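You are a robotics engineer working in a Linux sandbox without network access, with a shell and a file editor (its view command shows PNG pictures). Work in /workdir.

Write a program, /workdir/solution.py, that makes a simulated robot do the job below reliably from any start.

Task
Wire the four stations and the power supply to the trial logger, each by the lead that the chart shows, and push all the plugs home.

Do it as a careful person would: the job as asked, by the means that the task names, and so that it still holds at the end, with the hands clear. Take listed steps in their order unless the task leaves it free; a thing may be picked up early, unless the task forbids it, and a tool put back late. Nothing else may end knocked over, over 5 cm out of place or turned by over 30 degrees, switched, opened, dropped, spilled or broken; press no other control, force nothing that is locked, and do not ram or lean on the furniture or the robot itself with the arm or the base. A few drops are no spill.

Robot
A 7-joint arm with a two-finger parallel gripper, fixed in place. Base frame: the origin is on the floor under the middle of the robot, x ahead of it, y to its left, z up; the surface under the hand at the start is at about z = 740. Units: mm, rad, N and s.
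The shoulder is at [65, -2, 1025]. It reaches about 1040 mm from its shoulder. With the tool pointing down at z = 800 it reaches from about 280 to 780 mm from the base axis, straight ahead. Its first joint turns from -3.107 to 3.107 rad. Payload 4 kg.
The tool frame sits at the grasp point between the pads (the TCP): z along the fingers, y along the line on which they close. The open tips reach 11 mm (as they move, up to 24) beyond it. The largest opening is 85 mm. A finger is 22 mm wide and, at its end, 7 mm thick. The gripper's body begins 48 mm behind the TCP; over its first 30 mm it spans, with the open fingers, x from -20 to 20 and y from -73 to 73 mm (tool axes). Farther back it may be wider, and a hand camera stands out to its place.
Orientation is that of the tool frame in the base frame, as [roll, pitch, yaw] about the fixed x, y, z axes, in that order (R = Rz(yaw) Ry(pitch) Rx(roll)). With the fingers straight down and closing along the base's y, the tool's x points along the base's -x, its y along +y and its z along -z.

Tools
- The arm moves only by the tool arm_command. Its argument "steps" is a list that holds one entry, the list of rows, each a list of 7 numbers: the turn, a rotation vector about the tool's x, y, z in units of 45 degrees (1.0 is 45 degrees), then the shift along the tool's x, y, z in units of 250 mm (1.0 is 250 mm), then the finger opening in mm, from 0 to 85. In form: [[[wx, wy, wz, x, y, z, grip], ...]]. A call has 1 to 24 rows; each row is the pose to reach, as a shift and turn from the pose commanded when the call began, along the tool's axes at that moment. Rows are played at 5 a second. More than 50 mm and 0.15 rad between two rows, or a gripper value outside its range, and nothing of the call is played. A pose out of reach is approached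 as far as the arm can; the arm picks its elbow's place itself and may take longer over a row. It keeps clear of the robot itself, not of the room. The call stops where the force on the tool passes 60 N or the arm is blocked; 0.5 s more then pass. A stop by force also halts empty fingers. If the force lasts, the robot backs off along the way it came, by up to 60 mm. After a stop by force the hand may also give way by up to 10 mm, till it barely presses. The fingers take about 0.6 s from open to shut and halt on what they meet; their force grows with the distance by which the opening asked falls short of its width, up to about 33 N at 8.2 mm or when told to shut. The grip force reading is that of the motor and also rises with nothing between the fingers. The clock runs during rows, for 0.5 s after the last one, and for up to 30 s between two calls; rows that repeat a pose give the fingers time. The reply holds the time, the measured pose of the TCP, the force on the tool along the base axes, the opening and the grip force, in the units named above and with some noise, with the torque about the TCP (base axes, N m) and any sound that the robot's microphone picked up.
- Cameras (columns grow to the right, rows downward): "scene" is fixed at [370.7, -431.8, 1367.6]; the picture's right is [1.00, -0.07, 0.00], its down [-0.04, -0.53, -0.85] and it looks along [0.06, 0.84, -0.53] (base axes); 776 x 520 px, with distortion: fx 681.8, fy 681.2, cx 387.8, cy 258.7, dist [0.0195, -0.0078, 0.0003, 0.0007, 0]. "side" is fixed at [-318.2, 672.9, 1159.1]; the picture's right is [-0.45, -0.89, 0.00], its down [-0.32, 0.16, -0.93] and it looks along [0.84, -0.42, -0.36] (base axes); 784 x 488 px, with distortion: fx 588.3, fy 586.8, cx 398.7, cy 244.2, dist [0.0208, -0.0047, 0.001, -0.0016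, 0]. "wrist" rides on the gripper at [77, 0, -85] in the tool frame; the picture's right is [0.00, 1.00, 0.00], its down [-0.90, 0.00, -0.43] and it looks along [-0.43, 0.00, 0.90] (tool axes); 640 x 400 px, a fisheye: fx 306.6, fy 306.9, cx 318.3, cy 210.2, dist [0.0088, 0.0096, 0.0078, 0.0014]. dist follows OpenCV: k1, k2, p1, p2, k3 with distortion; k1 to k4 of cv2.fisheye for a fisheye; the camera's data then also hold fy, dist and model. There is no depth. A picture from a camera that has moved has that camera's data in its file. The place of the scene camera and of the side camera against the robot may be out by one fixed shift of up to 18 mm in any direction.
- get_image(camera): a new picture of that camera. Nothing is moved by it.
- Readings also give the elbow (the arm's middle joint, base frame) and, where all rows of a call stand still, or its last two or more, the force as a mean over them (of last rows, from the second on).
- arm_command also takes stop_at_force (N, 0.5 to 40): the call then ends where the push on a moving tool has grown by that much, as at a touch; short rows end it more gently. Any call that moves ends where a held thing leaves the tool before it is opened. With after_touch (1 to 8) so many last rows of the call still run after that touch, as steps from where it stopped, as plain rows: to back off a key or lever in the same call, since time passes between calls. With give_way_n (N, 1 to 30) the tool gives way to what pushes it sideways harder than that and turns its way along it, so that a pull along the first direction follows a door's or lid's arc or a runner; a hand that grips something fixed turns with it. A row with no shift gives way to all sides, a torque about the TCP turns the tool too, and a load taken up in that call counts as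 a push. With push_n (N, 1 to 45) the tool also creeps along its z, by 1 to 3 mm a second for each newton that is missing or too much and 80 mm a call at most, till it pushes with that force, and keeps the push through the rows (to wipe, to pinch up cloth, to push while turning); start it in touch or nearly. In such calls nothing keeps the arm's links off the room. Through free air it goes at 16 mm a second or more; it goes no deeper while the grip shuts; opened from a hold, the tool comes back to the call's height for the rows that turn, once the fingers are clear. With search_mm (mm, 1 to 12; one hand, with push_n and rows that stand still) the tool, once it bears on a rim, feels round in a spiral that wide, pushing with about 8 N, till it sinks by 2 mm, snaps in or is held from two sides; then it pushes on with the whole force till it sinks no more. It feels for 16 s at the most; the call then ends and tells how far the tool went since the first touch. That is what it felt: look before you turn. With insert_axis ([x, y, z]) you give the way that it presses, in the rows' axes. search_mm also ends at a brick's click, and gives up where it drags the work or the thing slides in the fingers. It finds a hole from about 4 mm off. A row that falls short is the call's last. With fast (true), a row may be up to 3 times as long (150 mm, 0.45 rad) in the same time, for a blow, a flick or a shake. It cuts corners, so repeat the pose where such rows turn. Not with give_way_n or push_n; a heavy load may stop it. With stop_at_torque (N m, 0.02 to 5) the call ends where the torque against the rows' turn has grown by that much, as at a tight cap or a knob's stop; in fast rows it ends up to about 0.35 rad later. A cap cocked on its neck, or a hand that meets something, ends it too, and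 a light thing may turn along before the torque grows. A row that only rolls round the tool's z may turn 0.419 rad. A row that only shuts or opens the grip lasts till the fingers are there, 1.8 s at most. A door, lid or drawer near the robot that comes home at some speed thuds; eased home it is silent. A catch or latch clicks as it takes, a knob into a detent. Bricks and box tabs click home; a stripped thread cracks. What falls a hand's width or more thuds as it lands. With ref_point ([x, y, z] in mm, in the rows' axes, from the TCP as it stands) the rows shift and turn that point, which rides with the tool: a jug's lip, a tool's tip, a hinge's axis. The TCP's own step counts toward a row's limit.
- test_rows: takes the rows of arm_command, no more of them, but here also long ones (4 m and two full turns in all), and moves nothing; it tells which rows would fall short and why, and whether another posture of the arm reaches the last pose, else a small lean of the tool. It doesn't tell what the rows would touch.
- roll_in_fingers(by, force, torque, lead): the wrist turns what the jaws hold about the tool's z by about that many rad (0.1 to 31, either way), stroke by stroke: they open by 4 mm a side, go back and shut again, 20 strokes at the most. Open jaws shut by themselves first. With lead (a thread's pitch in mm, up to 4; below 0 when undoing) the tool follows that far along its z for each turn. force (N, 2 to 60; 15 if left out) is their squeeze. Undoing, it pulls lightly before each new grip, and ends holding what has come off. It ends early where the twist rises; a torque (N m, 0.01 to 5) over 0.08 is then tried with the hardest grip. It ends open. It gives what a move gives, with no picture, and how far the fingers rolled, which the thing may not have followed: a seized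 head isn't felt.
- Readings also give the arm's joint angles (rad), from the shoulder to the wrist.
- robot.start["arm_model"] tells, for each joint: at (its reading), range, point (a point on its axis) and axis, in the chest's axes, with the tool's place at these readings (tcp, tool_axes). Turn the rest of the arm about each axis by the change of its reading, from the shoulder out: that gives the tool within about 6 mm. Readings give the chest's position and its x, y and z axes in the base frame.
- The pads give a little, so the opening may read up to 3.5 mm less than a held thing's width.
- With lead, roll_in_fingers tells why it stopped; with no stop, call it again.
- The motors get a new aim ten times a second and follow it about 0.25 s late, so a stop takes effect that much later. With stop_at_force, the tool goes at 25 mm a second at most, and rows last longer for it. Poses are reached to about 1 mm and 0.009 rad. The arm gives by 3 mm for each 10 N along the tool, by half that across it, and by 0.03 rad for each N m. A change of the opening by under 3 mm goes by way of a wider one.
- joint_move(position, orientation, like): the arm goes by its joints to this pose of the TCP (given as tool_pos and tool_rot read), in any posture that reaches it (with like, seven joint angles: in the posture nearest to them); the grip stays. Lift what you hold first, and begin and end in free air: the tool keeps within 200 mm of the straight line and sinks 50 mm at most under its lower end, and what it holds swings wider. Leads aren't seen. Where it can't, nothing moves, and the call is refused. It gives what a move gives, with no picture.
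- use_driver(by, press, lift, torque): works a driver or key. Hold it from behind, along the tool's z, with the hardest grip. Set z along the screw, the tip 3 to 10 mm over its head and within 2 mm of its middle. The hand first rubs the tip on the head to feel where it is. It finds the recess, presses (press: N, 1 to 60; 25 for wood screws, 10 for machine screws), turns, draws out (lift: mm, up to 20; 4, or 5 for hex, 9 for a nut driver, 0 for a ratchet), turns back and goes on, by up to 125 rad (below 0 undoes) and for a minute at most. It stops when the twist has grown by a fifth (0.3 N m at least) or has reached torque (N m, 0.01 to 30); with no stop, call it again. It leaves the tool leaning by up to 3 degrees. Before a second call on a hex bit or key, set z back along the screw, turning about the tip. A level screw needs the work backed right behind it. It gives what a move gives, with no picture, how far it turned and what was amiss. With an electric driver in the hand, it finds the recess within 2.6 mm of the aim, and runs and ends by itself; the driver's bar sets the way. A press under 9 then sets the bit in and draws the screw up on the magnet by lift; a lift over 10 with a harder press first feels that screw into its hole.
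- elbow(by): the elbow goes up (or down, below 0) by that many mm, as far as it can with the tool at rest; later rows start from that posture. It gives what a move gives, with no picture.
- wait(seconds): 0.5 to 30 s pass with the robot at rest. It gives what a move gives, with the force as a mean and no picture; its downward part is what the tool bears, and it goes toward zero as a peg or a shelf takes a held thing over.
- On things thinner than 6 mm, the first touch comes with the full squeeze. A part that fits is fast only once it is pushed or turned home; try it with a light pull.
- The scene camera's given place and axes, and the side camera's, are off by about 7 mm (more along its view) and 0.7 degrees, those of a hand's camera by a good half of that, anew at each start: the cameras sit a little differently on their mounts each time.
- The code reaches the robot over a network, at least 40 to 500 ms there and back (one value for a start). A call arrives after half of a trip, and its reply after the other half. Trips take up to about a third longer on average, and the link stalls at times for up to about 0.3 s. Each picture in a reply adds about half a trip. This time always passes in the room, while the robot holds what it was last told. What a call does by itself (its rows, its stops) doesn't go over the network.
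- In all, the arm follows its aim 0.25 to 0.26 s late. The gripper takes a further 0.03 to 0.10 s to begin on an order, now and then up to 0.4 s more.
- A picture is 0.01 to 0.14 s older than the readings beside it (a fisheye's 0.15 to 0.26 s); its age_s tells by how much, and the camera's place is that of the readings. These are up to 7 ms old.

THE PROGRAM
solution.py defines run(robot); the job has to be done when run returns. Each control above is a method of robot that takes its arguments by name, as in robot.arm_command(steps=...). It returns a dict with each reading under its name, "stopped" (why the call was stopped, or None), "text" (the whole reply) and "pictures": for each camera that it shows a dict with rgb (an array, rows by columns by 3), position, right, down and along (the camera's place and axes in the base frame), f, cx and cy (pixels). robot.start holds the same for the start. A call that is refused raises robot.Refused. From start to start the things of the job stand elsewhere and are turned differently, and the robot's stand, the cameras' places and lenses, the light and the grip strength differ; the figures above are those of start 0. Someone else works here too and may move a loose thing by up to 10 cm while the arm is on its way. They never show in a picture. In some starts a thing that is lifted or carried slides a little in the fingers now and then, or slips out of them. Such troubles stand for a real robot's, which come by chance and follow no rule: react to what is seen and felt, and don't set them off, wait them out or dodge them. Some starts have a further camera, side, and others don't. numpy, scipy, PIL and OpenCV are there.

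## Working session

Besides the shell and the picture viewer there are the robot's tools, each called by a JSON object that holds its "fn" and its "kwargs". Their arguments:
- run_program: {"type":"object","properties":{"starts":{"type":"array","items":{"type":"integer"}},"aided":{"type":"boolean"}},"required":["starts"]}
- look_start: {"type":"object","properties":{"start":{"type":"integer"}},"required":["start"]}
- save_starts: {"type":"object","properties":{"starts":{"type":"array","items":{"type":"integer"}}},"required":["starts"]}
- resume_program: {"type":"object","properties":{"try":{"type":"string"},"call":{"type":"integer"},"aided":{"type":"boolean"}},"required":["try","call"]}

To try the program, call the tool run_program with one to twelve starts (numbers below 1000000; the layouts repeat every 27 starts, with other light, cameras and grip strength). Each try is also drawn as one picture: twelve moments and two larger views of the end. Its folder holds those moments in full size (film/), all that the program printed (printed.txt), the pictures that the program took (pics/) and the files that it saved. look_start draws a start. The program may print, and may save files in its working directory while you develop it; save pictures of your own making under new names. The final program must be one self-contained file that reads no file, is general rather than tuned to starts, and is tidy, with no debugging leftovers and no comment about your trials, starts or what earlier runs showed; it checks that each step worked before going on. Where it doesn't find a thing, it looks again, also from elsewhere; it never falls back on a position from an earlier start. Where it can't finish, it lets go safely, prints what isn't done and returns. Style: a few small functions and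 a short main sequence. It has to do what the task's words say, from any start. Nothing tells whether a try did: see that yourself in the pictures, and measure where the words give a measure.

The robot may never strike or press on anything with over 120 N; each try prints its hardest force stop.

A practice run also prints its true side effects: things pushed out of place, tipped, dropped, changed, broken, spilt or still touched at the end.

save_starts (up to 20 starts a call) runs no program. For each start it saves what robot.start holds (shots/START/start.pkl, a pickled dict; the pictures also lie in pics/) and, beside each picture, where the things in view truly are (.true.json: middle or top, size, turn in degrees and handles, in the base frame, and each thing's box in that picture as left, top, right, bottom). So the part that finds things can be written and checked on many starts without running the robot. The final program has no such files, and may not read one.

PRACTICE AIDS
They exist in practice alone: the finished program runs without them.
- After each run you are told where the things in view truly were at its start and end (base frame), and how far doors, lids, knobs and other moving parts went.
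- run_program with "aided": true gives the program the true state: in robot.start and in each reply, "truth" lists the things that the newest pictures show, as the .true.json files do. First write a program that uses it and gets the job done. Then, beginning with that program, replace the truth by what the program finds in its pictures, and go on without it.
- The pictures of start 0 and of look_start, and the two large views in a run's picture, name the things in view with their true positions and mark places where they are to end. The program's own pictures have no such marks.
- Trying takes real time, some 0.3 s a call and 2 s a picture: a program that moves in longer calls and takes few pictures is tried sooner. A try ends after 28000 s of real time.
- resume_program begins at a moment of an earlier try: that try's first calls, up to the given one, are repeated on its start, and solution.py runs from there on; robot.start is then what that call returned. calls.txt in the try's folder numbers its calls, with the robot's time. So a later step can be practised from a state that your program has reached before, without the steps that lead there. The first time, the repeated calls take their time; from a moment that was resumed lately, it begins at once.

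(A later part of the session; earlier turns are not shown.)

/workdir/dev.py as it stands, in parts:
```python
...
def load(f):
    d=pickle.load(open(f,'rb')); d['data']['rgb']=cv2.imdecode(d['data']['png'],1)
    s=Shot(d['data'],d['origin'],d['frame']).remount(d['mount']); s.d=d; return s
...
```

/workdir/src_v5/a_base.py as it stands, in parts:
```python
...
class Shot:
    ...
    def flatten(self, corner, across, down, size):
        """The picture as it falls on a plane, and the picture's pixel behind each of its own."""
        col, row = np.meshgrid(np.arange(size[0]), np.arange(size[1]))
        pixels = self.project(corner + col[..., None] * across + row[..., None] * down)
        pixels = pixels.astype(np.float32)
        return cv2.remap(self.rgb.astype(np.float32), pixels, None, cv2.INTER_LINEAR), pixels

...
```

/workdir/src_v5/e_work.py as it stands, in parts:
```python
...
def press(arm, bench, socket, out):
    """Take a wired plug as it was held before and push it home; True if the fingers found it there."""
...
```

```bash
cd /workdir && python3 sm.py runs/028_start451 760 1020 2>&1 | cut -c1-190 | head -130
```

```text
move<go<travel<look t761 p[-147.2 47.9 185.3] a[90.1 -0.1 0.6] F[0.6 0.4 0. ] gap 85.2 
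SHOT 52 look<inspect<inspect
INSPECT yellow [-147.3 -30. 7. ] 40 0.81 cable 36 err 
GRIP [-151.7 -37. 28.6] [39.7 15. -7. ] [-1.9 -0. 23. ] False 0.2 14
move<go<travel<pick t765 p[-151.8 -35.9 104.4] a[39.6 14.9 -7.5] F[-0.2 -0.4 1.1] gap 21.2 
move<pick t768 p[-152.3 -37.4 43.8] a[39.8 14.9 -7. ] F[-0.1 0.7 -0.3] gap 21.2 
move<settle<pick t768 p[-151.8 -36.5 45.3] a[39.8 14.9 -7. ] F[-0.1 0.2 1.5] gap 21.2 
move<settle<pick t769 p[-151.8 -38.6 44.1] a[39.8 15.4 -6.9] F[0.1 0.1 0.6] gap 21.2 
move<pick t770 p[-151.3 -35.8 29.1] a[39.8 14.9 -7. ] F[0.8 0.1 0.2] gap 21.2 
set_grip<pick t772 p[-151.3 -36. 29. ] a[39.8 14.9 -7. ] F[0. 0.2 -0.1] gap 14.3 
move<go<carry<plug_in t776 p[-150.8 -36.5 114.3] a[39.8 14.9 -7. ] F[-0.4 0.6 0.1] gap 14.3 
move<go<carry<plug_in t781 p[-40.7 -67.4 113.6] a[89.6 15. -0.3] F[-0.1 0.4 -1. ] gap 14.3 
move<plug_in t784 p[-39.6 -66.7 61.6] a[90.1 15.2 0. ] F[-0.1 -0.2 0.7] gap 13.8 
move<push_home<plug_in t786 p[-40.6 -47.6 61.7] a[90.2 14.7 0.4] F[-0.9 -1.1 -2.5] gap 13.8 
move<push<push_home<plug_in t789 p[-40.2 -21.3 61.4] a[90.3 14.4 -0.2] F[-1.7 -2.3 -0.6] gap 13.8 snap STOP 14: force; the commanded po
set_grip<let_go<plug_in t790 p[-39.4 -20.8 62.4] a[89.8 15.1 -0.2] F[-0.3 -0.4 0.1] gap 20.8 
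move<let_go<plug_in t793 p[-39. -21.3 104.2] a[89.7 15.1 -0.2] F[0.6 0.4 0.1] gap 20.8 
PRINT yellow plug is home in CH 2
move<go<travel<look t797 p[127.8 -8. 146.9] a[-66.2 7.4 -0.1] F[-0.6 0.4 -0.1] gap 85.3 
move<go<travel<look t802 p[288.3 0.7 183.1] a[145.2 0.1 -0.2] F[-0.6 -0.1 -0.5] gap 85.3 
SHOT 53 look<measure_plugs<press_all
OUT POWER -0.5394330942618373
move<go<travel<look t805 p[222.9 21. 186.2] a[179.8 -0.1 0. ] F[0.5 0.5 0.1] gap 85.3 
SHOT 54 look<measure_plugs<press_all
OUT READER -0.738579966391483
move<go<travel<look t808 p[137.4 65.6 184.9] a[144.9 -0. 0.1] F[-0.6 -0.1 0.4] gap 85.3 
SHOT 55 look<measure_plugs<press_all
OUT FORCE -2.703539360636223
move<go<travel<look t814 p[108.2 48.3 184.7] a[-58.5 0.2 -0.1] F[-0.6 0.1 0.4] gap 85.3 
move<go<travel<look t819 p[80. 32.2 184.8] a[90.1 0.1 -0.1] F[0.1 -0.6 0.2] gap 85.3 
SHOT 56 look<measure_plugs<press_all
OUT DATA 0.34540595136418484
OUT DC IN -0.15459404863581513
OUT CH 3 -1.654594048635815
move<go<travel<look t821 p[-40.5 32.3 184.6] a[89.8 0.1 0.2] F[0.4 0.5 0.4] gap 85.3 
SHOT 57 look<measure_plugs<press_all
OUT CH 1 -1.6502684461728432
OUT CH 2 -1.6502684461728432
move<go<travel<look t825 p[-141.4 67.7 186.9] a[34.8 -0.5 0.1] F[0.5 -0.6 -0.3] gap 85.3 
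SHOT 58 look<measure_plugs<press_all
OUT ROTARY -1.1072625374256977
move<go<travel<look t827 p[-241.5 66.1 183.7] a[35.1 0.5 0.1] F[0.4 0.2 -0.6] gap 85.3 
SHOT 59 look<measure_plugs<press_all
OUT TOUCH -2.1534655670794116
GRIP [-304.9 44.2 60.5] (90, np.float64(15.0), 0) [-2. -0. 22.5] False 0.3 14.2
move<go<travel<pick t830 p[-241.7 66.3 195.6] a[35.2 0.4 -0.3] F[0.8 -0.7 -0.8] gap 21.6 
move<go<travel<pick t833 p[-305. 44.7 195.7] a[89.8 14.7 -0. ] F[-0.1 -0.1 0.1] gap 21.6 
move<pick<press t838 p[-305.7 43.7 76.2] a[89.9 14.7 0. ] F[-0.7 -0.1 -0.7] gap 21.6 
move<settle<pick t839 p[-304.8 44.5 76.3] a[90.4 15.4 0. ] F[1.6 -0.2 1. ] gap 21.6 
move<settle<pick t840 p[-304.5 44.7 76.4] a[89.8 15.1 -0.4] F[0.4 -0.8 0.1] gap 21.6 
move<pick<press t841 p[-305.1 43.7 60.1] a[89.9 15. 0.4] F[-0.3 0.4 0.1] gap 21.6 
set_grip<pick<press t842 p[-304.9 43.8 60.4] a[89.9 15. 0.4] F[-0.3 -0.1 0.2] gap 13.8 
move<push<press<press_all t844 p[-304.9 44.1 60.8] a[90. 14.5 0.3] F[-0.4 -1.2 -0.8] gap 13.8 STOP 5: force; the commanded pos
set_grip<let_go<press<press_all t845 p[-305. 44. 60.9] a[89.9 14.9 0.7] F[0. 0.2 -0.2] gap 20.8 
move<let_go<press<press_all t848 p[-304.5 44.8 104.4] a[89.9 14.9 0.7] F[-0.8 -0.4 0. ] gap 20.8 
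GRIP [-205.3 44.2 61.1] (90, np.float64(15.0), 0) [-2.1 -0. 22.7] False 0.2 14.5
move<go<travel<pick t849 p[-204.4 44.1 105.1] a[90.2 15. -0.3] F[-0.6 0.4 0.1] gap 20.8 
move<pick<press t850 p[-206. 44.5 76.2] a[90.2 15. -0.3] F[0.7 0.1 -1.2] gap 20.8 
move<settle<pick t851 p[-206. 44.4 77.7] a[89.6 15. 0.4] F[-0.9 0.2 0.4] gap 20.8 
move<settle<pick t852 p[-205.2 44. 76.5] a[90.2 14.7 0. ] F[0.9 0.1 -0.2] gap 20.8 
move<pick<press t853 p[-204.9 44.1 61.4] a[90.1 15. -0.3] F[0.2 -0.4 -0.5] gap 20.8 
set_grip<pick<press t855 p[-205.1 43.9 61.3] a[89.7 15. -0.3] F[-0.2 -0.6 0.1] gap 14.1 
move<push<press<press_all t856 p[-205.2 44.2 61.1] a[89.9 14.9 0.2] F[0.1 -1.8 1.2] gap 14.1 STOP 5: force; the commanded pos
set_grip<let_go<press<press_all t858 p[-205.1 44.3 61.1] a[89.9 15.2 -0.1] F[-0.1 -0.2 0.1] gap 20.6 
move<let_go<press<press_all t860 p[-204.8 44.8 105. ] a[89.9 15.2 -0.2] F[-0.1 -0.8 0.8] gap 20.6 
GRIP [-80.3 -23.6 61.2] (90, np.float64(15.0), 0) [-1.7 -0. 23.5] True 0.3 14.0
move<go<travel<pick t862 p[-0.6 -100.9 269.8] a[90. 15.3 -0.1] F[0.8 -1.1 -0.7] gap 20.6 
REPOSE travel<pick<press t876 p[-0.3 -99.7 270.2] a[90. 15. 0.1] F[0. 0.1 0.5] gap 20.6 
move<go<travel<pick t877 p[-80.4 -24.3 105.4] a[89.9 15. 0.2] F[0.8 0.1 -0.3] gap 20.6 
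move<pick<press t879 p[-80.2 -24.2 77.6] a[90. 15. -0.] F[-0.1 0.3 -0.9] gap 20.6 
move<pick<press t880 p[-80.8 -23.2 60.5] a[90. 15. 0.1] F[-0.9 0.2 0. ] gap 20.6 
set_grip<pick<press t882 p[-79.8 -22. 60.6] a[90. 14.7 -0.3] F[-0.3 0.5 0.5] gap 14.1 
move<push<press<press_all t883 p[-80. -22. 60.6] a[89.9 14.6 -0.3] F[0.4 -0.2 1. ] gap 14.1 STOP 5: force; the commanded pos
set_grip<let_go<press<press_all t885 p[-81. -21.3 60.9] a[89.8 14.9 0.1] F[0.2 -0.2 0.2] gap 20.9 
move<let_go<press<press_all t887 p[-80.5 -21.8 104. ] a[89.8 15. 0.1] F[0.2 0.9 -0.5] gap 20.9 
GRIP [-40.2 -22.6 61.4] (90, np.float64(15.0), 0) [-0.9 -0. 22.9] False 0.2 14.3
move<go<travel<pick t889 p[1.2 -100.2 270.8] a[90.4 14.9 -0.4] F[0.2 -0.2 0.6] gap 20.9 
REPOSE travel<pick<press t902 p[-0.3 -99.5 269.6] a[89.9 14.9 -0.2] F[-0.7 0.1 0.3] gap 20.9 
move<go<travel<pick t904 p[-39.6 -23.9 104.5] a[89.9 15. 0.1] F[0.6 -0.2 -0.7] gap 20.9 
move<pick<press t906 p[-39.4 -22.3 77.3] a[90.4 15. 0.1] F[0.1 -0.8 0.2] gap 20.9 
move<settle<pick t906 p[-41.2 -22.3 77.8] a[89.9 15. 0.1] F[0.3 -0.6 -0.6] gap 20.9 
move<settle<pick t907 p[-39.6 -22.5 77.9] a[89.9 15. 0.1] F[0.5 -0.2 -0.1] gap 20.9 
move<pick<press t909 p[-40.8 -21.5 61.7] a[89.9 15. 0.1] F[0.9 1.4 0.2] gap 20.9 
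set_grip<pick<press t910 p[-40.7 -21.5 61.5] a[89.9 15. 0.1] F[0.4 -0.2 0.1] gap 14.0 
move<push<press<press_all t912 p[-40.4 -21.2 61.8] a[90.1 14.5 -0.1] F[0.3 -0.6 0. ] gap 14.0 STOP 5: force; the commanded pos
set_grip<let_go<press<press_all t913 p[-40.5 -21. 60.9] a[90. 15.2 -0.1] F[0.1 -0.3 -0.1] gap 20.7 
move<let_go<press<press_all t916 p[-41.1 -20.6 106.1] a[90. 15.2 -0.1] F[0.3 0.4 0. ] gap 20.7 
GRIP [0. -23.2 60.5] (90, np.float64(15.0), 0) [-1.5 0. 22.8] True 0.2 14.1
move<go<travel<pick t917 p[1.2 -100.7 269.6] a[90. 15. -0.1] F[-0.4 -0.5 0. ] gap 20.7 
REPOSE travel<pick<press t929 p[-0.2 -99.7 269.9] a[90. 15.1 -0. ] F[-0.1 0. -0.9] gap 20.7 
move<go<travel<pick t930 p[-0.1 -22.8 105.5] a[90.1 14.9 -0. ] F[-0.1 0.1 1.1] gap 20.7 
move<pick<press t932 p[0.1 -24.1 77.2] a[90. 14.9 -0. ] F[-0. -0.3 -0.2] gap 20.7 
move<settle<pick t933 p[0.5 -23. 76.4] a[90. 15. -0.] F[-0.3 0.1 0.1] gap 20.7 
move<pick<press t934 p[-0.1 -23.2 59.3] a[90.1 15. -0. ] F[0. 0.1 -0.4] gap 20.7 
set_grip<pick<press t936 p[-0.2 -23.3 59.2] a[90.1 15. -0. ] F[-0.3 -0.1 -0.1] gap 14.1 
move<push<press<press_all t937 p[-0.3 -23.2 59.1] a[90.1 14.9 -0. ] F[-0.1 -0.1 0. ] gap 14.1 STOP 4: force; the commanded pos
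set_grip<let_go<press<press_all t939 p[0.1 -23. 59.7] a[90.1 15.2 0.3] F[0.1 0.1 -0.2] gap 20.8 
move<let_go<press<press_all t941 p[0.4 -22.7 105. ] a[90. 15.2 0.4] F[-0.4 -0.2 0.3] gap 20.8 
GRIP [38.1 -24.9 63.3] (90, np.float64(15.0), 0) [-1.5 0. 24.1] True 0.3 17.6
move<go<travel<pick t942 p[38.1 -25.3 105. ] a[89.7 15. -0.4] F[0.5 1.2 -0.3] gap 24.9 
move<pick<press t944 p[38.8 -24.5 78.5] a[90.1 14.9 0.3] F[-0.4 0.6 -0.1] gap 24.9 
move<settle<pick t945 p[37.5 -24.6 79.8] a[90.3 15.3 -0.1] F[-0.2 -0.9 -0.1] gap 24.9 
move<settle<pick t945 p[38. -25.4 79.6] a[89.7 14.6 -0.1] F[-0.9 1.2 0.2] gap 24.9 
move<pick<press t947 p[37.1 -24.6 67.5] a[89.9 15.2 0.1] F[0.3 0.7 1.8] gap 24.9 STOP 5: force; the commanded pos
set_grip<let_go<press<press_all t948 p[37.1 -25. 67.1] a[89.9 15.2 0.1] F[-0.4 0.6 1.8] gap 24.9 
move<let_go<press<press_all t950 p[36.7 -25. 105.3] a[89.8 15.2 0.1] F[0.2 0.4 -0.3] gap 24.9 
GRIP [79.6 -26.8 60.9] (90, np.float64(22.0), 0) [-1.7 0. 22.6] True 1.2 14.1
move<go<travel<pick t952 p[79.9 -26.2 104.8] a[90.4 21.9 -0.1] F[-0.5 -0.6 -0.4] gap 21.1 
move<pick<press t953 p[79.7 -27.2 76.7] a[89.9 21.8 0.1] F[0.1 -0.8 -0.4] gap 21.1 
move<pick<press t955 p[80.1 -27. 61. ] a[89.9 22.2 -0.3] F[0.6 -0.6 0.4] gap 21.1 
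set_grip<pick<press t956 p[79.9 -27.3 61.1] a[89.9 22.1 -0.3] F[-0.4 -0.3 0.1] gap 14.1 
move<push<press<press_all t957 p[79.8 -26.9 61.2] a[90.1 21.6 -0.1] F[-1. -1.8 -0.4] gap 14.1 STOP 5: force; the commanded pos
set_grip<let_go<press<press_all t959 p[80.7 -26.4 61.3] a[90. 22.3 -0.1] F[-0.2 -0. -0.1] gap 20.6 
move<let_go<press<press_all t961 p[79.8 -26. 105.2] a[89.9 22.3 -0.1] F[-0.1 0.6 0. ] gap 20.6 
GRIP [199.9 45. 60. ] (90, np.float64(8.0), 0) [-2.1 -0. 20.5] True 0.2 14
move<go<travel<pick t963 p[201. 44.5 103.9] a[90.1 7.9 -0.1] F[0.4 -0. -0.8] gap 20.6 
move<pick<press t965 p[200.2 45.6 75.8] a[90.1 8. 0. ] F[-0.5 -0.9 -0.4] gap 20.6 
move<pick<press t966 p[198.9 44. 60.5] a[90.1 8. 0. ] F[0.8 0.1 0.6] gap 20.6 
set_grip<pick<press t967 p[199.5 43.9 60.6] a[89.8 8. 0.1] F[1.1 -0.3 0.2] gap 14.3 
move<push<press<press_all t969 p[199.9 44. 60.8] a[89.8 7.7 0. ] F[1.4 -1.7 -0.7] gap 14.3 STOP 4: force; the commanded pos
set_grip<let_go<press<press_all t970 p[199. 44.5 60.8] a[89.9 8.1 0.3] F[0.2 -0.2 -0.1] gap 21.4 
move<let_go<press<press_all t972 p[198.7 44.7 104.9] a[89.9 8.1 0.3] F[-0.3 -1.6 -0.1] gap 21.4 
GRIP [299.8 42.2 63. ] (90, np.float64(15.0), 0) [-1.1 0. 25. ] True 0.2 17.2
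move<go<travel<pick t974 p[301.5 41.1 104.7] a[89.9 14.8 -0.4] F[0.3 0.3 -0.5] gap 23.9 
move<pick<press t976 p[299.6 42.7 79.1] a[89.9 15.1 0. ] F[-0.1 -0.3 -0.6] gap 23.9 
move<pick<press t977 p[299.7 42.5 62.9] a[89.9 15.1 0. ] F[-0.6 -0.7 0.3] gap 23.9 
set_grip<pick<press t979 p[299.7 42.4 62.7] a[89.9 15.1 0. ] F[0.1 -0.2 -0.1] gap 17.3 
move<push<press<press_all t980 p[299.8 43.9 62.9] a[89.7 14.5 0. ] F[0.4 -1.4 0.3] gap 17.3 STOP 5: force; the commanded pos
set_grip<let_go<press<press_all t982 p[299.3 44.1 62.7] a[90.2 15.2 0. ] F[-0.1 -0.2 -0.1] gap 25.1 
move<let_go<press<press_all t984 p[298.9 44.7 105.6] a[90.2 15.2 0. ] F[0.1 0.4 -0.4] gap 25.1 
```

View /workdir/runs/028_start451/film.png

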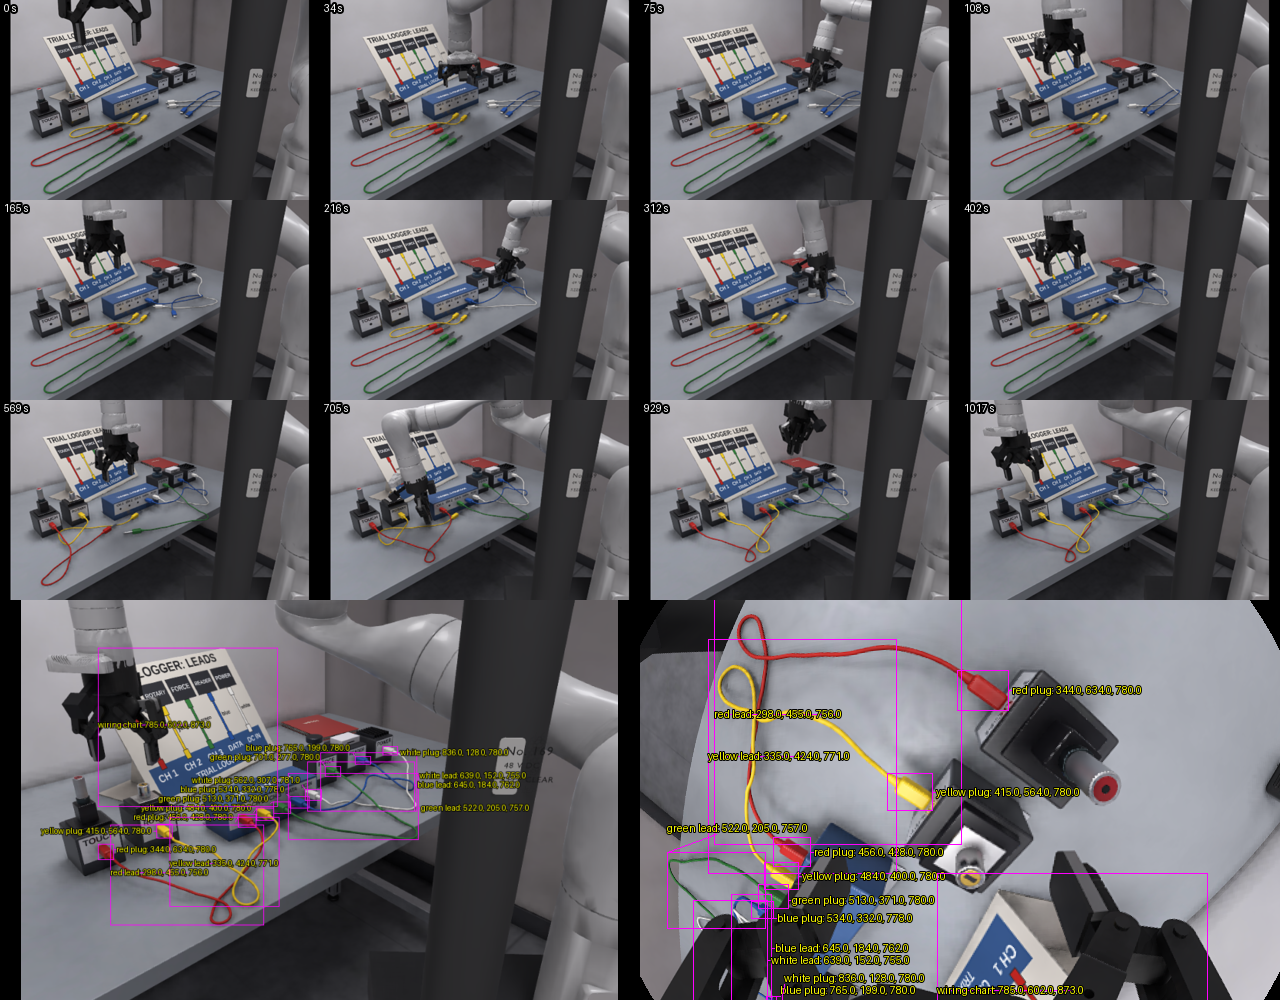

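```bash
cd /workdir && python3 sm.py runs/028_start451 984 1020 2>&1 | cut -c1-190 | head -50; cat t9.py; python3 sm.py runs/028_start451 100 310 2>&1 | cut -c1-190 | grep -v settle | head -90
```

```text
move<let_go<press<press_all t984 p[298.9 44.7 105.6] a[90.2 15.2 0. ] F[0.1 0.4 -0.4] gap 25.1 
GRIP [396.9 41.8 61.8] (90, np.float64(15.0), 10) [-1.7 -0. 23.4] True 0.2 14
move<go<travel<pick t985 p[396.9 41.5 104. ] a[90. 14.7 10.2] F[-0.2 -0.4 -0.7] gap 20.7 
move<pick<press t987 p[397. 42.2 77.9] a[89.9 15.1 9.8] F[-0.1 0.3 0.7] gap 20.7 
move<pick<press t989 p[397.3 41.3 62.5] a[89.9 15.1 9.8] F[0.1 -0.1 -0.1] gap 20.7 
set_grip<pick<press t990 p[396.2 41. 62.6] a[90.1 14.7 10.2] F[-1.8 -1.4 0.1] gap 14.1 
move<push<press<press_all t992 p[396.4 41.5 62.7] a[90.1 14.5 9.7] F[-2. -2.1 0.7] gap 14.1 STOP 5: force; the commanded pos
set_grip<let_go<press<press_all t993 p[397.7 42. 62.7] a[90. 14.8 10.2] F[-0.3 -0.3 0.2] gap 20.8 
move<let_go<press<press_all t996 p[396.9 42.3 104.7] a[90. 14.8 10.2] F[0.3 -0.4 -0.4] gap 20.8 
move<go<travel<look t998 p[288.2 1. 184.8] a[145.1 0.2 0.1] F[0.5 1.2 -0.1] gap 84.8 
SHOT 60 look<measure_plugs<press_all
OUT POWER -1.046572975806315
move<go<travel<look t1001 p[224.4 21.7 185.7] a[179.8 -0. 0.1] F[0.1 -0. -0.2] gap 84.8 
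SHOT 61 look<measure_plugs<press_all
OUT READER -1.2366682176286004
move<go<travel<look t1004 p[136.8 64.9 184.4] a[144.9 -0. 0. ] F[-0.4 0.9 -0.8] gap 84.8 
SHOT 62 look<measure_plugs<press_all
OUT FORCE -2.710747779616261
move<go<travel<look t1008 p[80.3 32. 185.1] a[90.2 -0. 0.2] F[0.7 0.4 0. ] gap 84.8 
SHOT 63 look<measure_plugs<press_all
OUT DATA 0.8469475655899262
OUT DC IN -0.1530524344100738
OUT CH 3 -1.6530524344100739
move<go<travel<look t1010 p[-39.5 31.1 185.7] a[90.1 -0.1 0.3] F[1. 0.1 -0.4] gap 84.8 
SHOT 64 look<measure_plugs<press_all
OUT CH 1 -1.658196684719257
OUT CH 2 -1.158196684719257
move<go<travel<look t1014 p[-142.9 67.7 186.1] a[34.7 -0.6 -0.1] F[-0.4 -0.4 -0.5] gap 84.8 
SHOT 65 look<measure_plugs<press_all
OUT ROTARY -1.1091731164709067
move<go<travel<look t1016 p[-242.4 66.1 184.7] a[35.4 0.2 -0.3] F[-0.6 0.6 -0.4] gap 84.8 
SHOT 66 look<measure_plugs<press_all
OUT TOUCH -2.1429584589204356
PRINT All ten plugs are home.

# crop of raw pictures: t9.py RUN:shot ...
from dev import *
ims=[]
for a in sys.argv[1:]:
    r,k=a.split(':'); s=load(glob.glob(f'runs/{r.split("_")[0]}_start{r.split("_")[1]}')[0]+f'/s{int(k):03d}.pkl')
    im=np.ascontiguousarray(s.rgb[::-1,::-1]); cv2.putText(im,a,(5,18),0,.55,(255,0,255),2); ims.append(im)
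while len(ims)%3 and len(ims)>3: ims.append(ims[0]*0)
cv2.imwrite('view/a.png',np.vstack([np.hstack(ims[i:i+3]) for i in range(0,len(ims),3)])[...,::-1])
move<let_go<plug_in t100 p[396.6 43.5 105.8] a[90.1 13.8 8. ] F[-0.8 -0.4 -0.1] gap 21.0 
PRINT white plug is home in POWER
move<go<travel<look t102 p[172.3 -67.4 229.2] a[90.1 0.2 0.3] F[0.2 0.1 -0.5] gap 85.2 
SHOT 15 look<find_loose
move<go<travel<look t108 p[-171.6 -68.4 232.3] a[89.8 -0.1 0. ] F[0.1 -0.7 -0.7] gap 85.2 
SHOT 16 look<find_loose
LOOSE r(-142,-73,-0,0.90) r(-140,-37,0,0.88) y(-39,-31,21,0.87) y(-27,-65,20,0.87) g(-148,-155,7,0.89) g(-152,-119,7,0.87) b(127,-124,-164,0.89) b(130
move<go<travel<look t115 p[128.7 -79.4 183.7] a[90. -0.1 -0.3] F[-0. -0.3 0.1] gap 85.2 
SHOT 17 look<inspect<inspect
INSPECT blue [130.7 -156.6 6. ] -173 0.89 cable 36 err 
GRIP [139.1 -158.4 28.8] [-172.8 15. 7. ] [-1.9 0. 24.3] True 0.3 17
move<go<travel<pick t122 p[140. -158.2 103.6] a[-173. 14.9 7.2] F[-0.6 0.1 -0.2] gap 24.8 
move<pick t124 p[139. -158.7 44.6] a[-172.6 15.1 6.8] F[0.1 0.1 0.3] gap 24.8 
move<pick t126 p[138.6 -158. 28.8] a[-172.6 15.2 6.8] F[-0.1 0.1 0.5] gap 24.8 
set_grip<pick t127 p[138.7 -158.1 29.1] a[-172.6 15.2 6.8] F[0. -0.3 0.5] gap 17.6 
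move<go<carry<plug_in t130 p[139.8 -157.8 85.5] a[-172.6 15.1 6.9] F[0.3 -0.4 -0.2] gap 17.3 
move<go<carry<plug_in t137 p[39.4 -47.1 84.7] a[90. 14.8 0.1] F[-0.9 0.1 0.6] gap 17.3 
move<plug_in t138 p[40.3 -46.3 62.7] a[89.7 15.2 -0. ] F[0.9 -0.2 0.1] gap 17.5 
move<push_home<plug_in t140 p[39.8 -32.8 63.2] a[89.8 15.2 0. ] F[0.1 -0.1 -0.1] gap 17.5 STOP 7: force; the commanded pos
push_home<plug_in t154 p[38.1 -24.3 63.3] a[89.7 14. 2.7] F[-0.3 -7.3 0.5] gap 17.5 snap [2.6, 5.6, 0.0] STOP 3: it sank and bears again, or is held f
set_grip<let_go<plug_in t155 p[38.1 -24.4 63.3] a[89.7 14. 2.7] F[0.2 0.1 -0.4] gap 25.0 
move<let_go<plug_in t157 p[38.5 -23.9 105.4] a[89.7 14. 2.7] F[0.9 -0.1 0.6] gap 25.0 
PRINT blue plug is home in DATA
move<go<travel<look t159 p[168.8 -70.1 230.3] a[90.1 0.1 0. ] F[0.1 0.1 -0.9] gap 85.4 
SHOT 18 look<find_loose
move<go<travel<look t165 p[-168.4 -65. 229.1] a[89.9 -0. 0.2] F[1.1 0.3 -0.7] gap 85.4 
SHOT 19 look<find_loose
LOOSE r(-142,-73,-1,0.90) r(-140,-37,-0,0.88) y(-39,-31,22,0.88) y(-24,-63,20,0.87) g(-148,-154,7,0.89) g(-152,-119,7,0.88) b(79,-116,-126,0.89) w(76,
move<go<travel<look t174 p[77.5 -40.4 184. ] a[89.9 -0. -0.2] F[-0.4 0.2 0.3] gap 85.4 
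SHOT 20 look<inspect<inspect
INSPECT blue [79.4 -115.9 6. ] -126 0.88 cable 36 err 
GRIP [81.9 -107.7 28.8] [-125.8 15. -7. ] [-1.9 0. 24.3] True 0.2 17
move<go<travel<pick t181 p[82.3 -107.4 105.9] a[-126. 14.9 -7.3] F[0.3 -0.4 0.1] gap 23.5 
move<pick t184 p[82.1 -108.3 43.9] a[-125.5 15.4 -6.8] F[-0.1 0.1 0.3] gap 23.5 
move<pick t187 p[81.3 -107.8 28.7] a[-126. 15. -7.1] F[0. 0. 0.5] gap 23.5 
set_grip<pick t188 p[81.2 -107.9 29.8] a[-126. 15. -7.1] F[-0.2 -0.1 -0. ] gap 17.2 
move<go<carry<plug_in t191 p[82.1 -108.4 84.8] a[-126. 15. -7.1] F[0.9 0.6 -0.4] gap 17.2 
move<go<carry<plug_in t202 p[299. 21.4 85.9] a[90.5 15.2 -0.3] F[-0.9 0.4 -0.5] gap 17.2 
move<plug_in t204 p[301. 18.6 63.4] a[89.9 14.9 0.1] F[0.1 0.2 -0.4] gap 17.2 
move<push_home<plug_in t207 p[300.7 35.6 62.9] a[90. 15.2 -0.3] F[0.4 -0.1 -1. ] gap 17.2 STOP 7: force; the commanded pos
push_home<plug_in t216 p[299.8 41.9 63. ] a[89.4 14.9 -0.9] F[-0.5 -7.4 -0.2] gap 17.2 snap [2.9, 3.7, -0.2] STOP 3: it sank and bears again, or is he
set_grip<let_go<plug_in t217 p[299.9 42. 63.2] a[89.5 14.7 -1. ] F[0.1 0.2 -0.2] gap 23.4 
move<let_go<plug_in t220 p[300. 41.7 105.3] a[89.5 14.7 -1. ] F[-0.2 -0.5 -0.3] gap 23.4 
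PRINT blue plug is home in READER
move<go<travel<look t222 p[169.4 -66.8 229.8] a[90. -0.1 0.1] F[0.7 -0.9 -0.3] gap 85.4 
SHOT 21 look<find_loose
move<go<travel<look t226 p[-170.5 -69.2 229.8] a[89.9 -0.2 0.2] F[-0.1 0.5 -0.2] gap 85.4 
SHOT 22 look<find_loose
LOOSE r(-142,-73,-1,0.89) r(-140,-37,-1,0.88) y(-39,-31,22,0.88) y(-27,-65,21,0.87) g(-148,-154,7,0.89) g(-152,-119,7,0.87) w(60,-23,143,0.69) -> whit
move<go<travel<look t232 p[60.2 53.9 184.1] a[90.1 0.2 -0.5] F[0.6 -0. -0.1] gap 85.4 
SHOT 23 look<inspect<inspect
INSPECT white [65.5 -26.8 7. ] 144 0.63 cable 36 err 
GRIP [80.9 -38. 26.9] [143.8 29. 0. ] [-7. 0. 26.7] True 1.4 14
move<go<travel<pick t236 p[80.6 -37.1 105.9] a[144. 29. 0.2] F[-0. -0.6 0.5] gap 20.4 
move<pick t239 p[81.6 -38.3 42.9] a[143.9 29. 0.1] F[-0.3 0. -0.5] gap 20.4 
move<pick t240 p[80.3 -37.8 26.9] a[143.8 28.9 0.2] F[0.7 0.7 2.2] gap 20.4 
set_grip<pick t242 p[80.3 -37.9 27.1] a[143.8 28.9 0.2] F[-0.2 -0. 0.8] gap 13.9 
move<draw_out t243 p[86.3 -59.3 31.2] a[143.8 29. -0.3] F[0.9 0.2 0.3] gap 13.9 
move<go<carry<plug_in t246 p[86.8 -59.2 82.9] a[143.9 28.8 -0.3] F[0.1 -2.6 0.4] gap 13.9 
move<go<carry<plug_in t248 p[79.3 -58.5 82.3] a[89.9 29.2 -0.2] F[0.6 -0.4 -1.3] gap 7.2 
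move<go<carry<put_down t250 p[78.7 -59.2 103.7] a[89.9 29.2 -0.2] F[0.1 0.1 -0.5] gap 7.2 
move<go<carry<put_down t253 p[119.6 -120.1 105.2] a[90. 29. 0.2] F[0.8 0.4 -0.3] gap 7.2 
move<put_down<plug_in t256 p[121. -120.4 51.7] a[90. 28.9 0.2] F[0.8 0.4 0.3] gap 7.2 STOP 7: force; the commanded pos
set_grip<let_go<put_down<plug_in t258 p[120.4 -120.4 52.3] a[90. 28.9 0.2] F[-0.2 -0.1 -0.1] gap 14.2 
move<let_go<put_down<plug_in t260 p[120.6 -119.7 105.5] a[89.9 29. 0.4] F[1.1 -0.3 0.4] gap 14.2 
PRINT will try again: the white plug did not go into DC IN
set_grip<let_go t262 p[120.4 -119.7 105.5] a[89.9 29. 0.4] F[-0. 0.3 0.1] gap 14.2 
move<let_go t263 p[120.3 -119.6 125.9] a[89.9 29. 0.4] F[0. 0.6 1.1] gap 14.2 
move<go<travel<look t266 p[171. -69. 229.3] a[89.9 -0. -0.1] F[-0.6 -0.6 -0.1] gap 84.8 
SHOT 24 look<find_loose
move<go<travel<look t271 p[-168.8 -66.9 230.6] a[89.9 -0. -0.1] F[-0.7 0.1 -0.1] gap 84.8 
SHOT 25 look<find_loose
LOOSE r(-142,-73,-1,0.90) r(-140,-37,-0,0.88) y(-40,-31,21,0.87) y(-27,-65,20,0.86) g(-148,-154,7,0.89) g(-152,-119,7,0.88) w(88,-53,92,0.72) -> white
move<go<travel<look t277 p[86.1 22.8 185.1] a[90.1 0.2 -0. ] F[0.1 -0.4 -0.6] gap 84.8 
SHOT 26 look<inspect<inspect
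INSPECT white [82.8 -55.8 7. ] 98 0.79 cable 36 err 
move<go<travel<look t279 p[93.7 -47.8 186. ] a[90. 0.2 0.1] F[-0.2 0.4 -1.2] gap 84.8 
SHOT 27 look<bring_out
GRIP [88.4 -94.5 26.1] [301.4 10. 0. ] [41.5 -0. 12.1] False 1.8 9
move<go<travel<pick t282 p[-0.2 -99.5 270.3] a[89.8 14.6 0.1] F[-0.3 -1. -0.8] gap 84.8 
REPOSE travel<pick<bring_out t295 p[-0.5 -99.6 270.7] a[90.2 14.9 -0.2] F[-0.8 -0.3 -0.2] gap 84.8 
move<go<travel<pick t299 p[89.2 -95.2 104.8] a[-58.7 9.9 -0.1] F[-0.8 -0.5 -0.7] gap 15.9 
move<pick<bring_out t302 p[88.2 -93.9 42.5] a[-58.7 10. -0.1] F[0.5 0.8 -0.3] gap 15.9 
move<pick<bring_out t304 p[88.3 -94.8 26.6] a[-58.7 10. -0.2] F[0.5 0.4 0.2] gap 15.9 
set_grip<pick<bring_out t306 p[88.5 -95.1 26.5] a[-58.7 10. -0.2] F[-0.1 0.4 0.8] gap 2.9 
move<draw_out<bring_out t309 p[100.3 -138. 36.3] a[-58.7 10. -0.2] F[0.7 -0. -0.7] gap 2.9 
```

```bash
cd /workdir && cat > t21.py <<'EOF'
# zoomed crop of raw pictures round a bench place: t21.py x y RUN:shot ...
from dev import *
x,y=float(sys.argv[1]),float(sys.argv[2])
ims=[]
for a in sys.argv[3:]:
    r,k=a.split(':'); s=load(glob.glob(f'runs/{r.split("_")[0]}_start{r.split("_")[1]}')[0]+f'/s{int(k):03d}.pkl')
    im,_=s.flatten(np.array([x-70,y+30,40.]),0.25*np.array([1,0,0.]),0.25*np.array([0,-1,0.]),(560,480))
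    im=np.ascontiguousarray(np.uint8(im)); cv2.putText(im,a,(5,18),0,.55,(255,0,255),2); ims.append(im)
while len(ims)%3 and len(ims)>3: ims.append(ims[0]*0)
cv2.imwrite('view/a.png',np.vstack([np.hstack(ims[i:i+3]) for i in range(0,len(ims),3)])[...,::-1])
EOF
python3 t21.py 40 0 028_451:20 028_451:23 028_451:26 028_451:52 028_451:56 028_451:63
```

```text
(no output)
```

View /workdir/view/a.png

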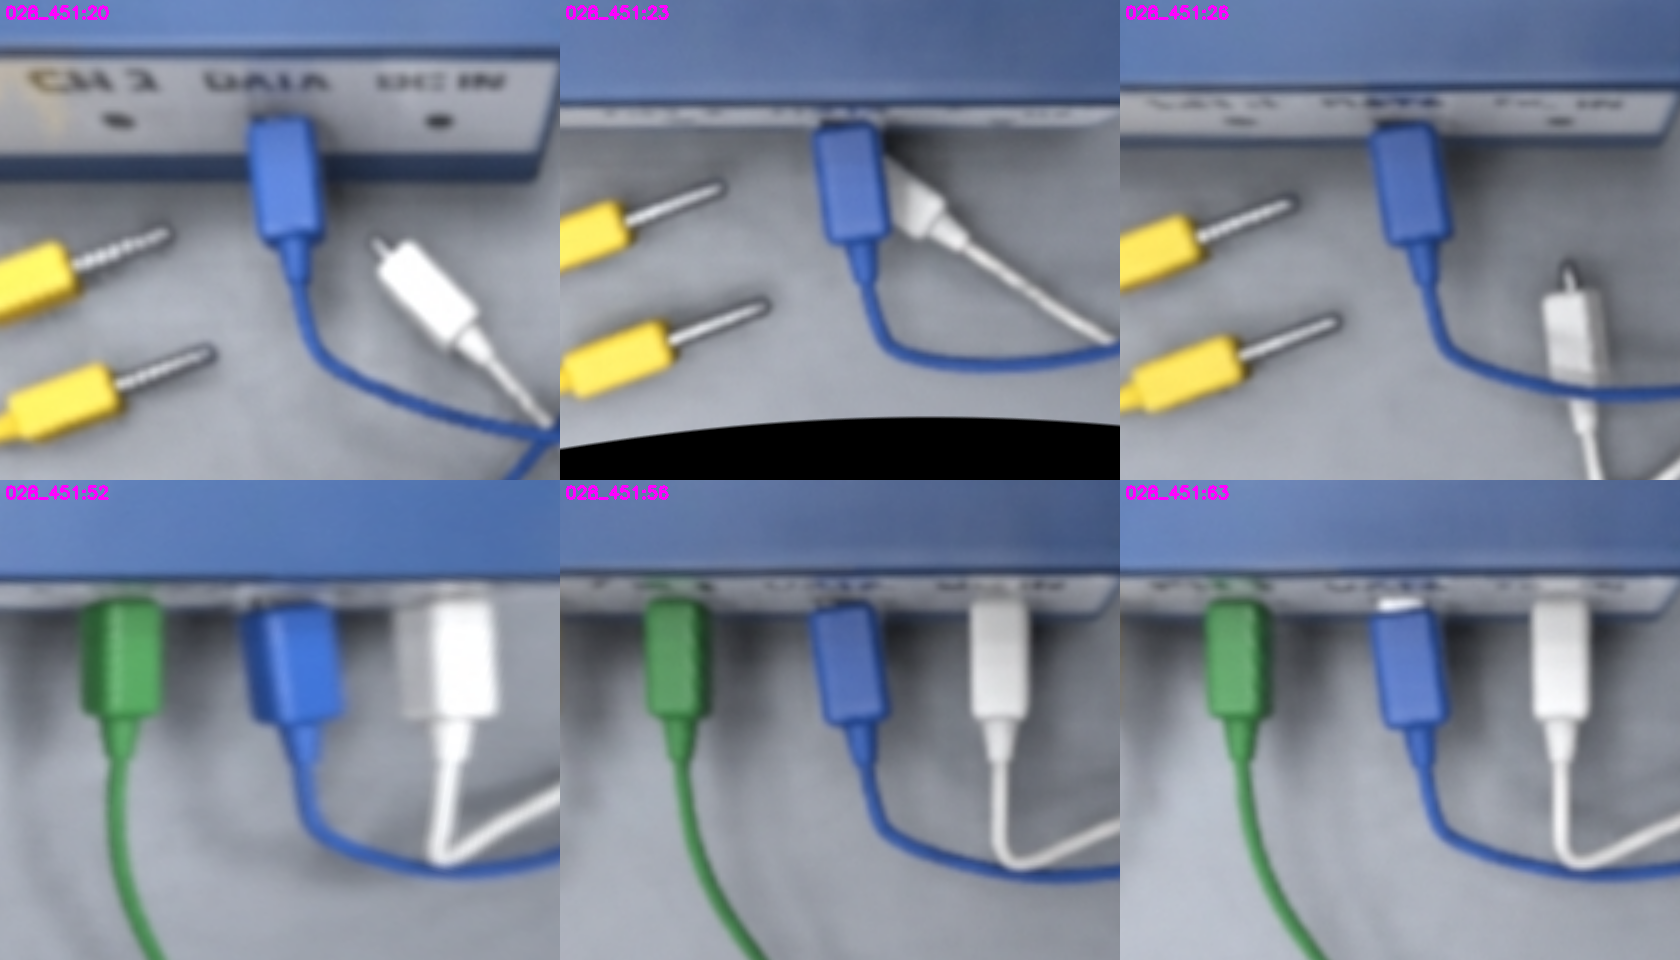

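```bash
cd /workdir && python3 sm.py runs/028_start437 60 110 2>&1 | cut -c1-190 | grep -v settle | head -40;  python3 sm.py runs/028_start437 830 870 2>&1 | cut -c1-190 | grep -v settle | head -40; grep -c "move<pick<press.*STOP" runs/02[3478]_start*/log.txt | grep -v ":0"; cat t16.py | head -40
```

```text
move<go<travel<look t62 p[46.1 17.6 185.8] a[89.8 -0.1 -0.1] F[-0.1 1. 0.2] gap 85.3 
SHOT 13 look<inspect<inspect
INSPECT white [46.1 -59.2 7. ] 164 0.92 cable 36 err 
GRIP [50.6 -60.4 25.9] [164. 8. 0.] [-2. 0. 19.4] True 0.3 14
move<go<travel<pick t66 p[51.9 -60.2 104.9] a[164.4 7.8 0.4] F[0.3 -0.8 0.3] gap 20.8 
move<pick t70 p[49.3 -60.5 43.2] a[163.8 8.1 -0.2] F[0.1 0.2 -0.5] gap 20.8 
move<pick t74 p[51. -58.4 26.2] a[163.9 8. -0. ] F[-0.9 -0.2 1.5] gap 20.8 
set_grip<pick t75 p[50.9 -58.8 26.3] a[163.9 8. -0. ] F[0.1 -0.1 2.4] gap 14.1 
move<go<carry<plug_in t78 p[50.4 -59.3 78.5] a[163.9 8. -0. ] F[0. 0. 0.3] gap 14.1 
move<go<carry<plug_in t93 p[390.1 25. 78.8] a[90.1 7.8 25.1] F[0.4 0.6 0.6] gap 14.1 
move<plug_in t94 p[393. 22. 57.7] a[90. 8.2 24.8] F[0.5 -0.4 -1.1] gap 14.1 
move<push_home<plug_in t98 p[390.9 39.3 57.7] a[90.1 8. 25.2] F[0.4 -0.6 1.4] gap 14.1 STOP 7: force; the commanded pos
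push_home<plug_in t103 p[391.4 48. 58.8] a[90. 5.5 22.2] F[-0.8 -7. 1.3] gap 14.1 snap [4.3, 3.8, 1.2] STOP 3: it sank and bears again, or is held fro
set_grip<let_go<plug_in t105 p[391.4 48. 58.8] a[90. 5.5 22.2] F[-0.1 0.1 0.1] gap 20.5 
move<let_go<plug_in t108 p[389.5 49.7 104.6] a[90. 5.5 22.2] F[0.6 -0.5 -0.2] gap 20.5 
PRINT white plug is home in POWER
REPOSE travel<pick<press t831 p[0.2 -100.4 269.9] a[89.9 15.1 -0.2] F[-0. 0.8 0.8] gap 20.8 
move<go<travel<pick t834 p[296.8 46.9 108.3] a[89.9 15. 0. ] F[-0.1 -0.4 0.8] gap 24.9 
move<pick<press t836 p[298.4 40.5 79. ] a[89.9 14.9 0. ] F[-0. 0.1 -0.1] gap 24.9 
move<pick<press t840 p[297.1 40.4 62.6] a[89.9 14.9 0. ] F[0.1 -0.2 0.1] gap 24.9 
set_grip<pick<press t841 p[298.4 40.4 63.2] a[89.7 15. 0.2] F[1.6 0.7 0.1] gap 17.1 
move<push<press<press_all t843 p[298.8 41.6 63.3] a[90. 14.5 -0.3] F[1.3 -3. 1. ] gap 17.1 STOP 5: force; the commanded pos
set_grip<let_go<press<press_all t844 p[297.9 42. 63.3] a[89.9 14.9 0.1] F[0.2 -0.3 -0. ] gap 23.8 
move<let_go<press<press_all t847 p[297.9 42. 104.7] a[89.9 14.9 0.1] F[-0.6 0.8 -0.7] gap 23.8 
GRIP [391.4 47.6 58.8] (90, np.float64(8.0), 25) [-1.7 0. 19.7] True 0.3 14.1
move<go<travel<pick t848 p[391.5 48.7 105.3] a[90.1 8.4 25.1] F[0.2 -0.9 -0.7] gap 20.9 
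move<pick<press t850 p[391.5 47.3 74.4] a[89.7 8. 24.9] F[0.7 -0.7 -0.1] gap 20.9 
move<pick<press t852 p[391. 46. 68.] a[90. 7.9 25. ] F[-0.6 0.3 0.1] gap 20.9 STOP 4: force; the commanded pos
set_grip<let_go<press<press_all t853 p[391.2 46. 68.2] a[90. 7.9 25. ] F[-0.5 0.3 0.4] gap 20.9 
move<let_go<press<press_all t855 p[390.1 48. 105. ] a[89.9 8. 25. ] F[-0.1 -0.1 0.3] gap 20.9 
move<go<travel<look t858 p[259.6 -26.4 182.3] a[145.3 0.1 0. ] F[0.8 -0.1 0.1] gap 85.5 
SHOT 52 look<measure_plugs<press_all
OUT POWER -1.4137185826157543
move<go<travel<look t861 p[213.3 5.7 185.3] a[179.8 -0.2 -0.4] F[0.8 0.5 -1.1] gap 85.5 
SHOT 53 look<measure_plugs<press_all
OUT READER -0.9238052486286121
move<go<travel<look t864 p[119.8 24.1 183.8] a[179.8 -0. 0.1] F[-0.3 -1.1 -0.1] gap 85.5 
SHOT 54 look<measure_plugs<press_all
OUT FORCE -1.1742893964313919
move<go<travel<look t868 p[82.4 31.2 188.3] a[90.1 0.1 -0. ] F[0.8 0.3 0. ] gap 85.5 
SHOT 55 look<measure_plugs<press_all
OUT DC IN -1.6345793379592308
OUT DATA -1.1345793379592308
OUT CH 3 -1.6345793379592308
# all jack insertions that needed the search, with outcome
import sys,re,glob,numpy as np
def P(l): return [np.array(x.split(),float) for x in re.search(r' p\[(.*?)\] a\[(.*?)\] F\[(.*?)\]',l).groups()]
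n=0
for f in sorted(sum([glob.glob(a+'/log.txt') for a in sys.argv[1:]],[])):
    L=open(f).read().split('\n'); i=0
    while i<len(L):
        if L[i].startswith('INSPECT'): col=L[i].split()[1]
        if L[i].startswith('GRIP'): g=re.findall(r'\[([^]]*)\]',L[i])[1]
        if 'push_home' in L[i].split(' ')[0]:
            j=i
            while 'push_home' in L[j].split(' ')[0]: j+=1
            p0=P(L[i-1])[0]; ok='let_go<transfer' in L[j]
            if col in('red','green','yellow'):
                n+=1
                if j-i>2 or not ok: print(f[5:17],col[0],'OK ' if ok else 'BAD',' '.join(g.split()[1:]),'|',' '.join(('S' if l.startswith('push') else '')+str((P(l)[0]-p0).round(1).tolist()).replace(' ','')+(f'a{P(l)[1][1]:.0f}')+('!' if 'snap' in l else '') for l in L[i:j]))
            i=j
        else: i+=1
print(n)
```

```bash
cd /workdir && cat sm.py | head -40; grep -m3 "pick" runs/028_start437/log.txt | cut -c1-250; cat dbg.py | head -90
```

```text
import sys,re
# summary of a run's log: sm.py RUN [t0 t1 for full lines]
def lines(run):
    t=0; shot=0
    for l in open(run+'/log.txt').read().split('\n'):
        m=re.search(r' t(\d+) p\[',l)
        if m: t=int(m[1])
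        if l.startswith('SHOT'): shot=int(l.split()[1])
        yield t,shot,re.sub(r'\[\s+','[',re.sub(r'  +',' ',l)).replace('array','')
if len(sys.argv)>2 and sys.argv[2][0].isdigit():
    for t,shot,l in lines(sys.argv[1]):
        if float(sys.argv[2])<=t<=float(sys.argv[3]): print(re.sub(r' q\[[^]]*\]','',re.sub(r'<(wire_next|wire_all|transfer|pick_plug)','',l)).replace('pick<pick','pick').replace('stopped in row','STOP').replace('the force on the tool changed by as much as was asked','force')[:150])
else:
    for run in sys.argv[1:]:
        print('==',run[5:],end=' '); cur=''
        for t,shot,l in lines(run):
            if l.startswith('LOOSE'): c,n=l.split('-> ')[1].split(' ',1); short=c[0]+(n[0] if n[0] in 'TRFP' else 'l'); cur=f'{t}s {short}'; g=''
            elif l.startswith('INSPECT'): p=re.findall(r'\[([^]]*)\]',l)[0].split(); cur+=f" #{shot}({float(p[0]):.0f},{float(p[1]):.0f},{','.join(l.split('] ')[1].split()[:2])})"
            elif l.startswith('GRIP') and l.count('[')>2: a=re.findall(r'\[([^]]*)\]',l); g=' '.join(a[1].split()[1:]).replace('. ',',').replace('.',''); L=abs(float(a[2].split()[0])); cur+=f' G{g}'+(f' L{L:.0f}' if L>3 else '')
            elif l.startswith('PRINT'):
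                if 'is home' in l: print(short+(f'[{g}]' if g!='15,0' else ''),end=' '); cur=''
                else: print('\n  ',cur,'=>',l[6:].replace('will try again: the ','').replace(' plug','')[:70],end=' '); cur=''
            elif l.startswith('OUT') and not -3.6<float(l.split()[-1])<0.9: print('OUT',l[4:18],f'#{shot}',end=' ')
        print(f'{t}s')
move<go<travel<pick t66 p[ 51.9 -60.2 104.9] a[164.4   7.8   0.4] F[ 0.3 -0.8  0.3] gap 20.8 q[-0.2  1.4 -1.6  1.4 -1.8 -1.6  0.8]   
move<pick<pick<transfer t70 p[ 49.3 -60.5  43.2] a[163.8   8.1  -0.2] F[ 0.1  0.2 -0.5] gap 20.8 q[-0.2  1.5 -1.6  1.4 -1.8 -1.5  0.8]   
move<settle<pick<pick t71 p[ 51.6 -60.   42.5] a[163.8   8.1  -0.2] F[0.3 0.1 0.1] gap 20.8 q[-0.2  1.5 -1.6  1.4 -1.8 -1.5  0.8]   


# ==== development appendix
import pickle, traceback, builtins
np.set_printoptions(precision=1, suppress=True, linewidth=220)
LOG = open("log.txt", "w")
def note(*a):
    builtins.print(*a, file=LOG, flush=True)
_print = builtins.print
def print(*a):
    note("PRINT", *a)
    if str(a[0]).startswith(("NOT", "All", "Trace")) or "File" in str(a[0]): _print(*a)
_play, _shoot, _repose, _lsq = Arm.play, Arm.shoot, Arm.repose, least_squares
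import sys
def who():
    f = sys._getframe(2); out = []
    while f and f.f_code.co_name not in ("run", "_run") and len(out) < 4:
        out.append(f.f_code.co_name); f = f.f_back
    return "<".join(out)
def state(s):
    r = s.reading
    return (f"t{r['t']:.0f} p{s.pos} a{s.angles} F{np.array(r.get('mean force', r['ft_force'])) @ s.frame} gap {s.gap} q{np.array(r['joint angles'])}"
            f" {r.get('heard', '')} {r.get('the tool went since the first touch', '')} {str(r['stopped'] or '')[:90]}")
def play(s, poses, **o):
    ok = _play(s, poses, **o); note(who(), state(s)); return ok
def repose(s, *a):
    _repose(s, *a); note("REPOSE", who(), state(s))
NP = [0]
class Spy:
    def __init__(s, robot): s.r = robot; s.truth = None
    def __getattr__(s, k): return getattr(s.r, k)
    def get_image(s, **k):
        r = s.r.get_image(**k); s.truth = r.get("truth"); return r
def shoot(s):
    shot = _shoot(s); NP[0] += 1
    d = dict(shot.data); d["png"] = cv2.imencode(".png", d.pop("rgb"))[1]
    pickle.dump(dict(data=d, origin=s.origin, frame=s.frame, mount=s.mount, truth=s.robot.truth, who=who(), pos=s.pos, angles=s.angles, gap=s.gap), open(f"s{NP[0]:03d}.pkl", "wb"))
    note("SHOT", NP[0], who()); return shot
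Arm.play, Arm.shoot, Arm.repose = play, shoot, repose
_inspect, _choose, _pick = inspect, choose, pick
def truth_err(arm, p):
    T = arm.robot.truth; T = T["things"] if isinstance(T, dict) else T; out = []
    for t in T or []:
        if t["name"] == p.colour + " plug":
            h = t["yaw"] + 90; c = (np.array(t["centre"]) - (t["size"][2] / 2 - 25) * way(h) - arm.origin) @ arm.frame
            h += 45; out.append((np.linalg.norm(c - p.pos), (p.pos - c) @ turned(h), round(wrap(p.heading - h)), t["tilt"]))
    return min(out, key=lambda o: o[0])[1:] if out else ""
def inspect(arm, bench, plug):
    p = _inspect(arm, bench, plug); c = trace(bench.cables[p.colour], p); note("INSPECT", p.colour, p.pos, round(p.heading), round(p.score, 2), "cable", len(c), "err", truth_err(arm, p))
    dump(arm, bench, p); return p
def dump(arm, bench, p):
    pickle.dump(dict(plug=tuple(p), loose=[tuple(q) for q in bench.loose], filled=[tuple(q) for q in bench.filled], flipped=arm.flipped, edge=bench.edge, origin=arm.origin, frame=arm.frame,
                     cables={k: cv2.imencode(".png", np.uint8(v * 255))[1] for k, v in bench.cables.items()}), open(f"b{NP[0]:03d}.pkl", "wb"))
_moving = moving_grips
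def moving_grips(arm, bench, p):
    if sys._getframe(1).f_code.co_name == "bring_out": dump(arm, bench, p)
    return _moving(arm, bench, p)
def choose(arm, bench):
    p, s = _choose(arm, bench); note("LOOSE", " ".join(f"{q.colour[0]}({q.pos[0]:.0f},{q.pos[1]:.0f},{q.heading:.0f},{q.score:.2f})" for q in bench.loose), "->", p.colour, s.name); return p, s
def pick(arm, bench, grip, flipped):
    note("GRIP", grip.pos, grip.angles, grip.offset, flipped, round(grip.cost, 1), grip.width); return _pick(arm, bench, grip, flipped)
_out = View.standing_out
def standing_out(v, s):
    o = _out(v, s); note("OUT", s.name, o); return o
View.standing_out = standing_out
_edge = find_edge
def find_edge(arm):
    e = _edge(arm); note("EDGE", e, arm.origin, arm.mount); return e
_run = run
def run(robot):
    try:
        if robot.start["t"] > 1: main(*resumed(Spy(robot)))
        else: _run(Spy(robot))
    except Exception:
        print(traceback.format_exc()[-900:])
```

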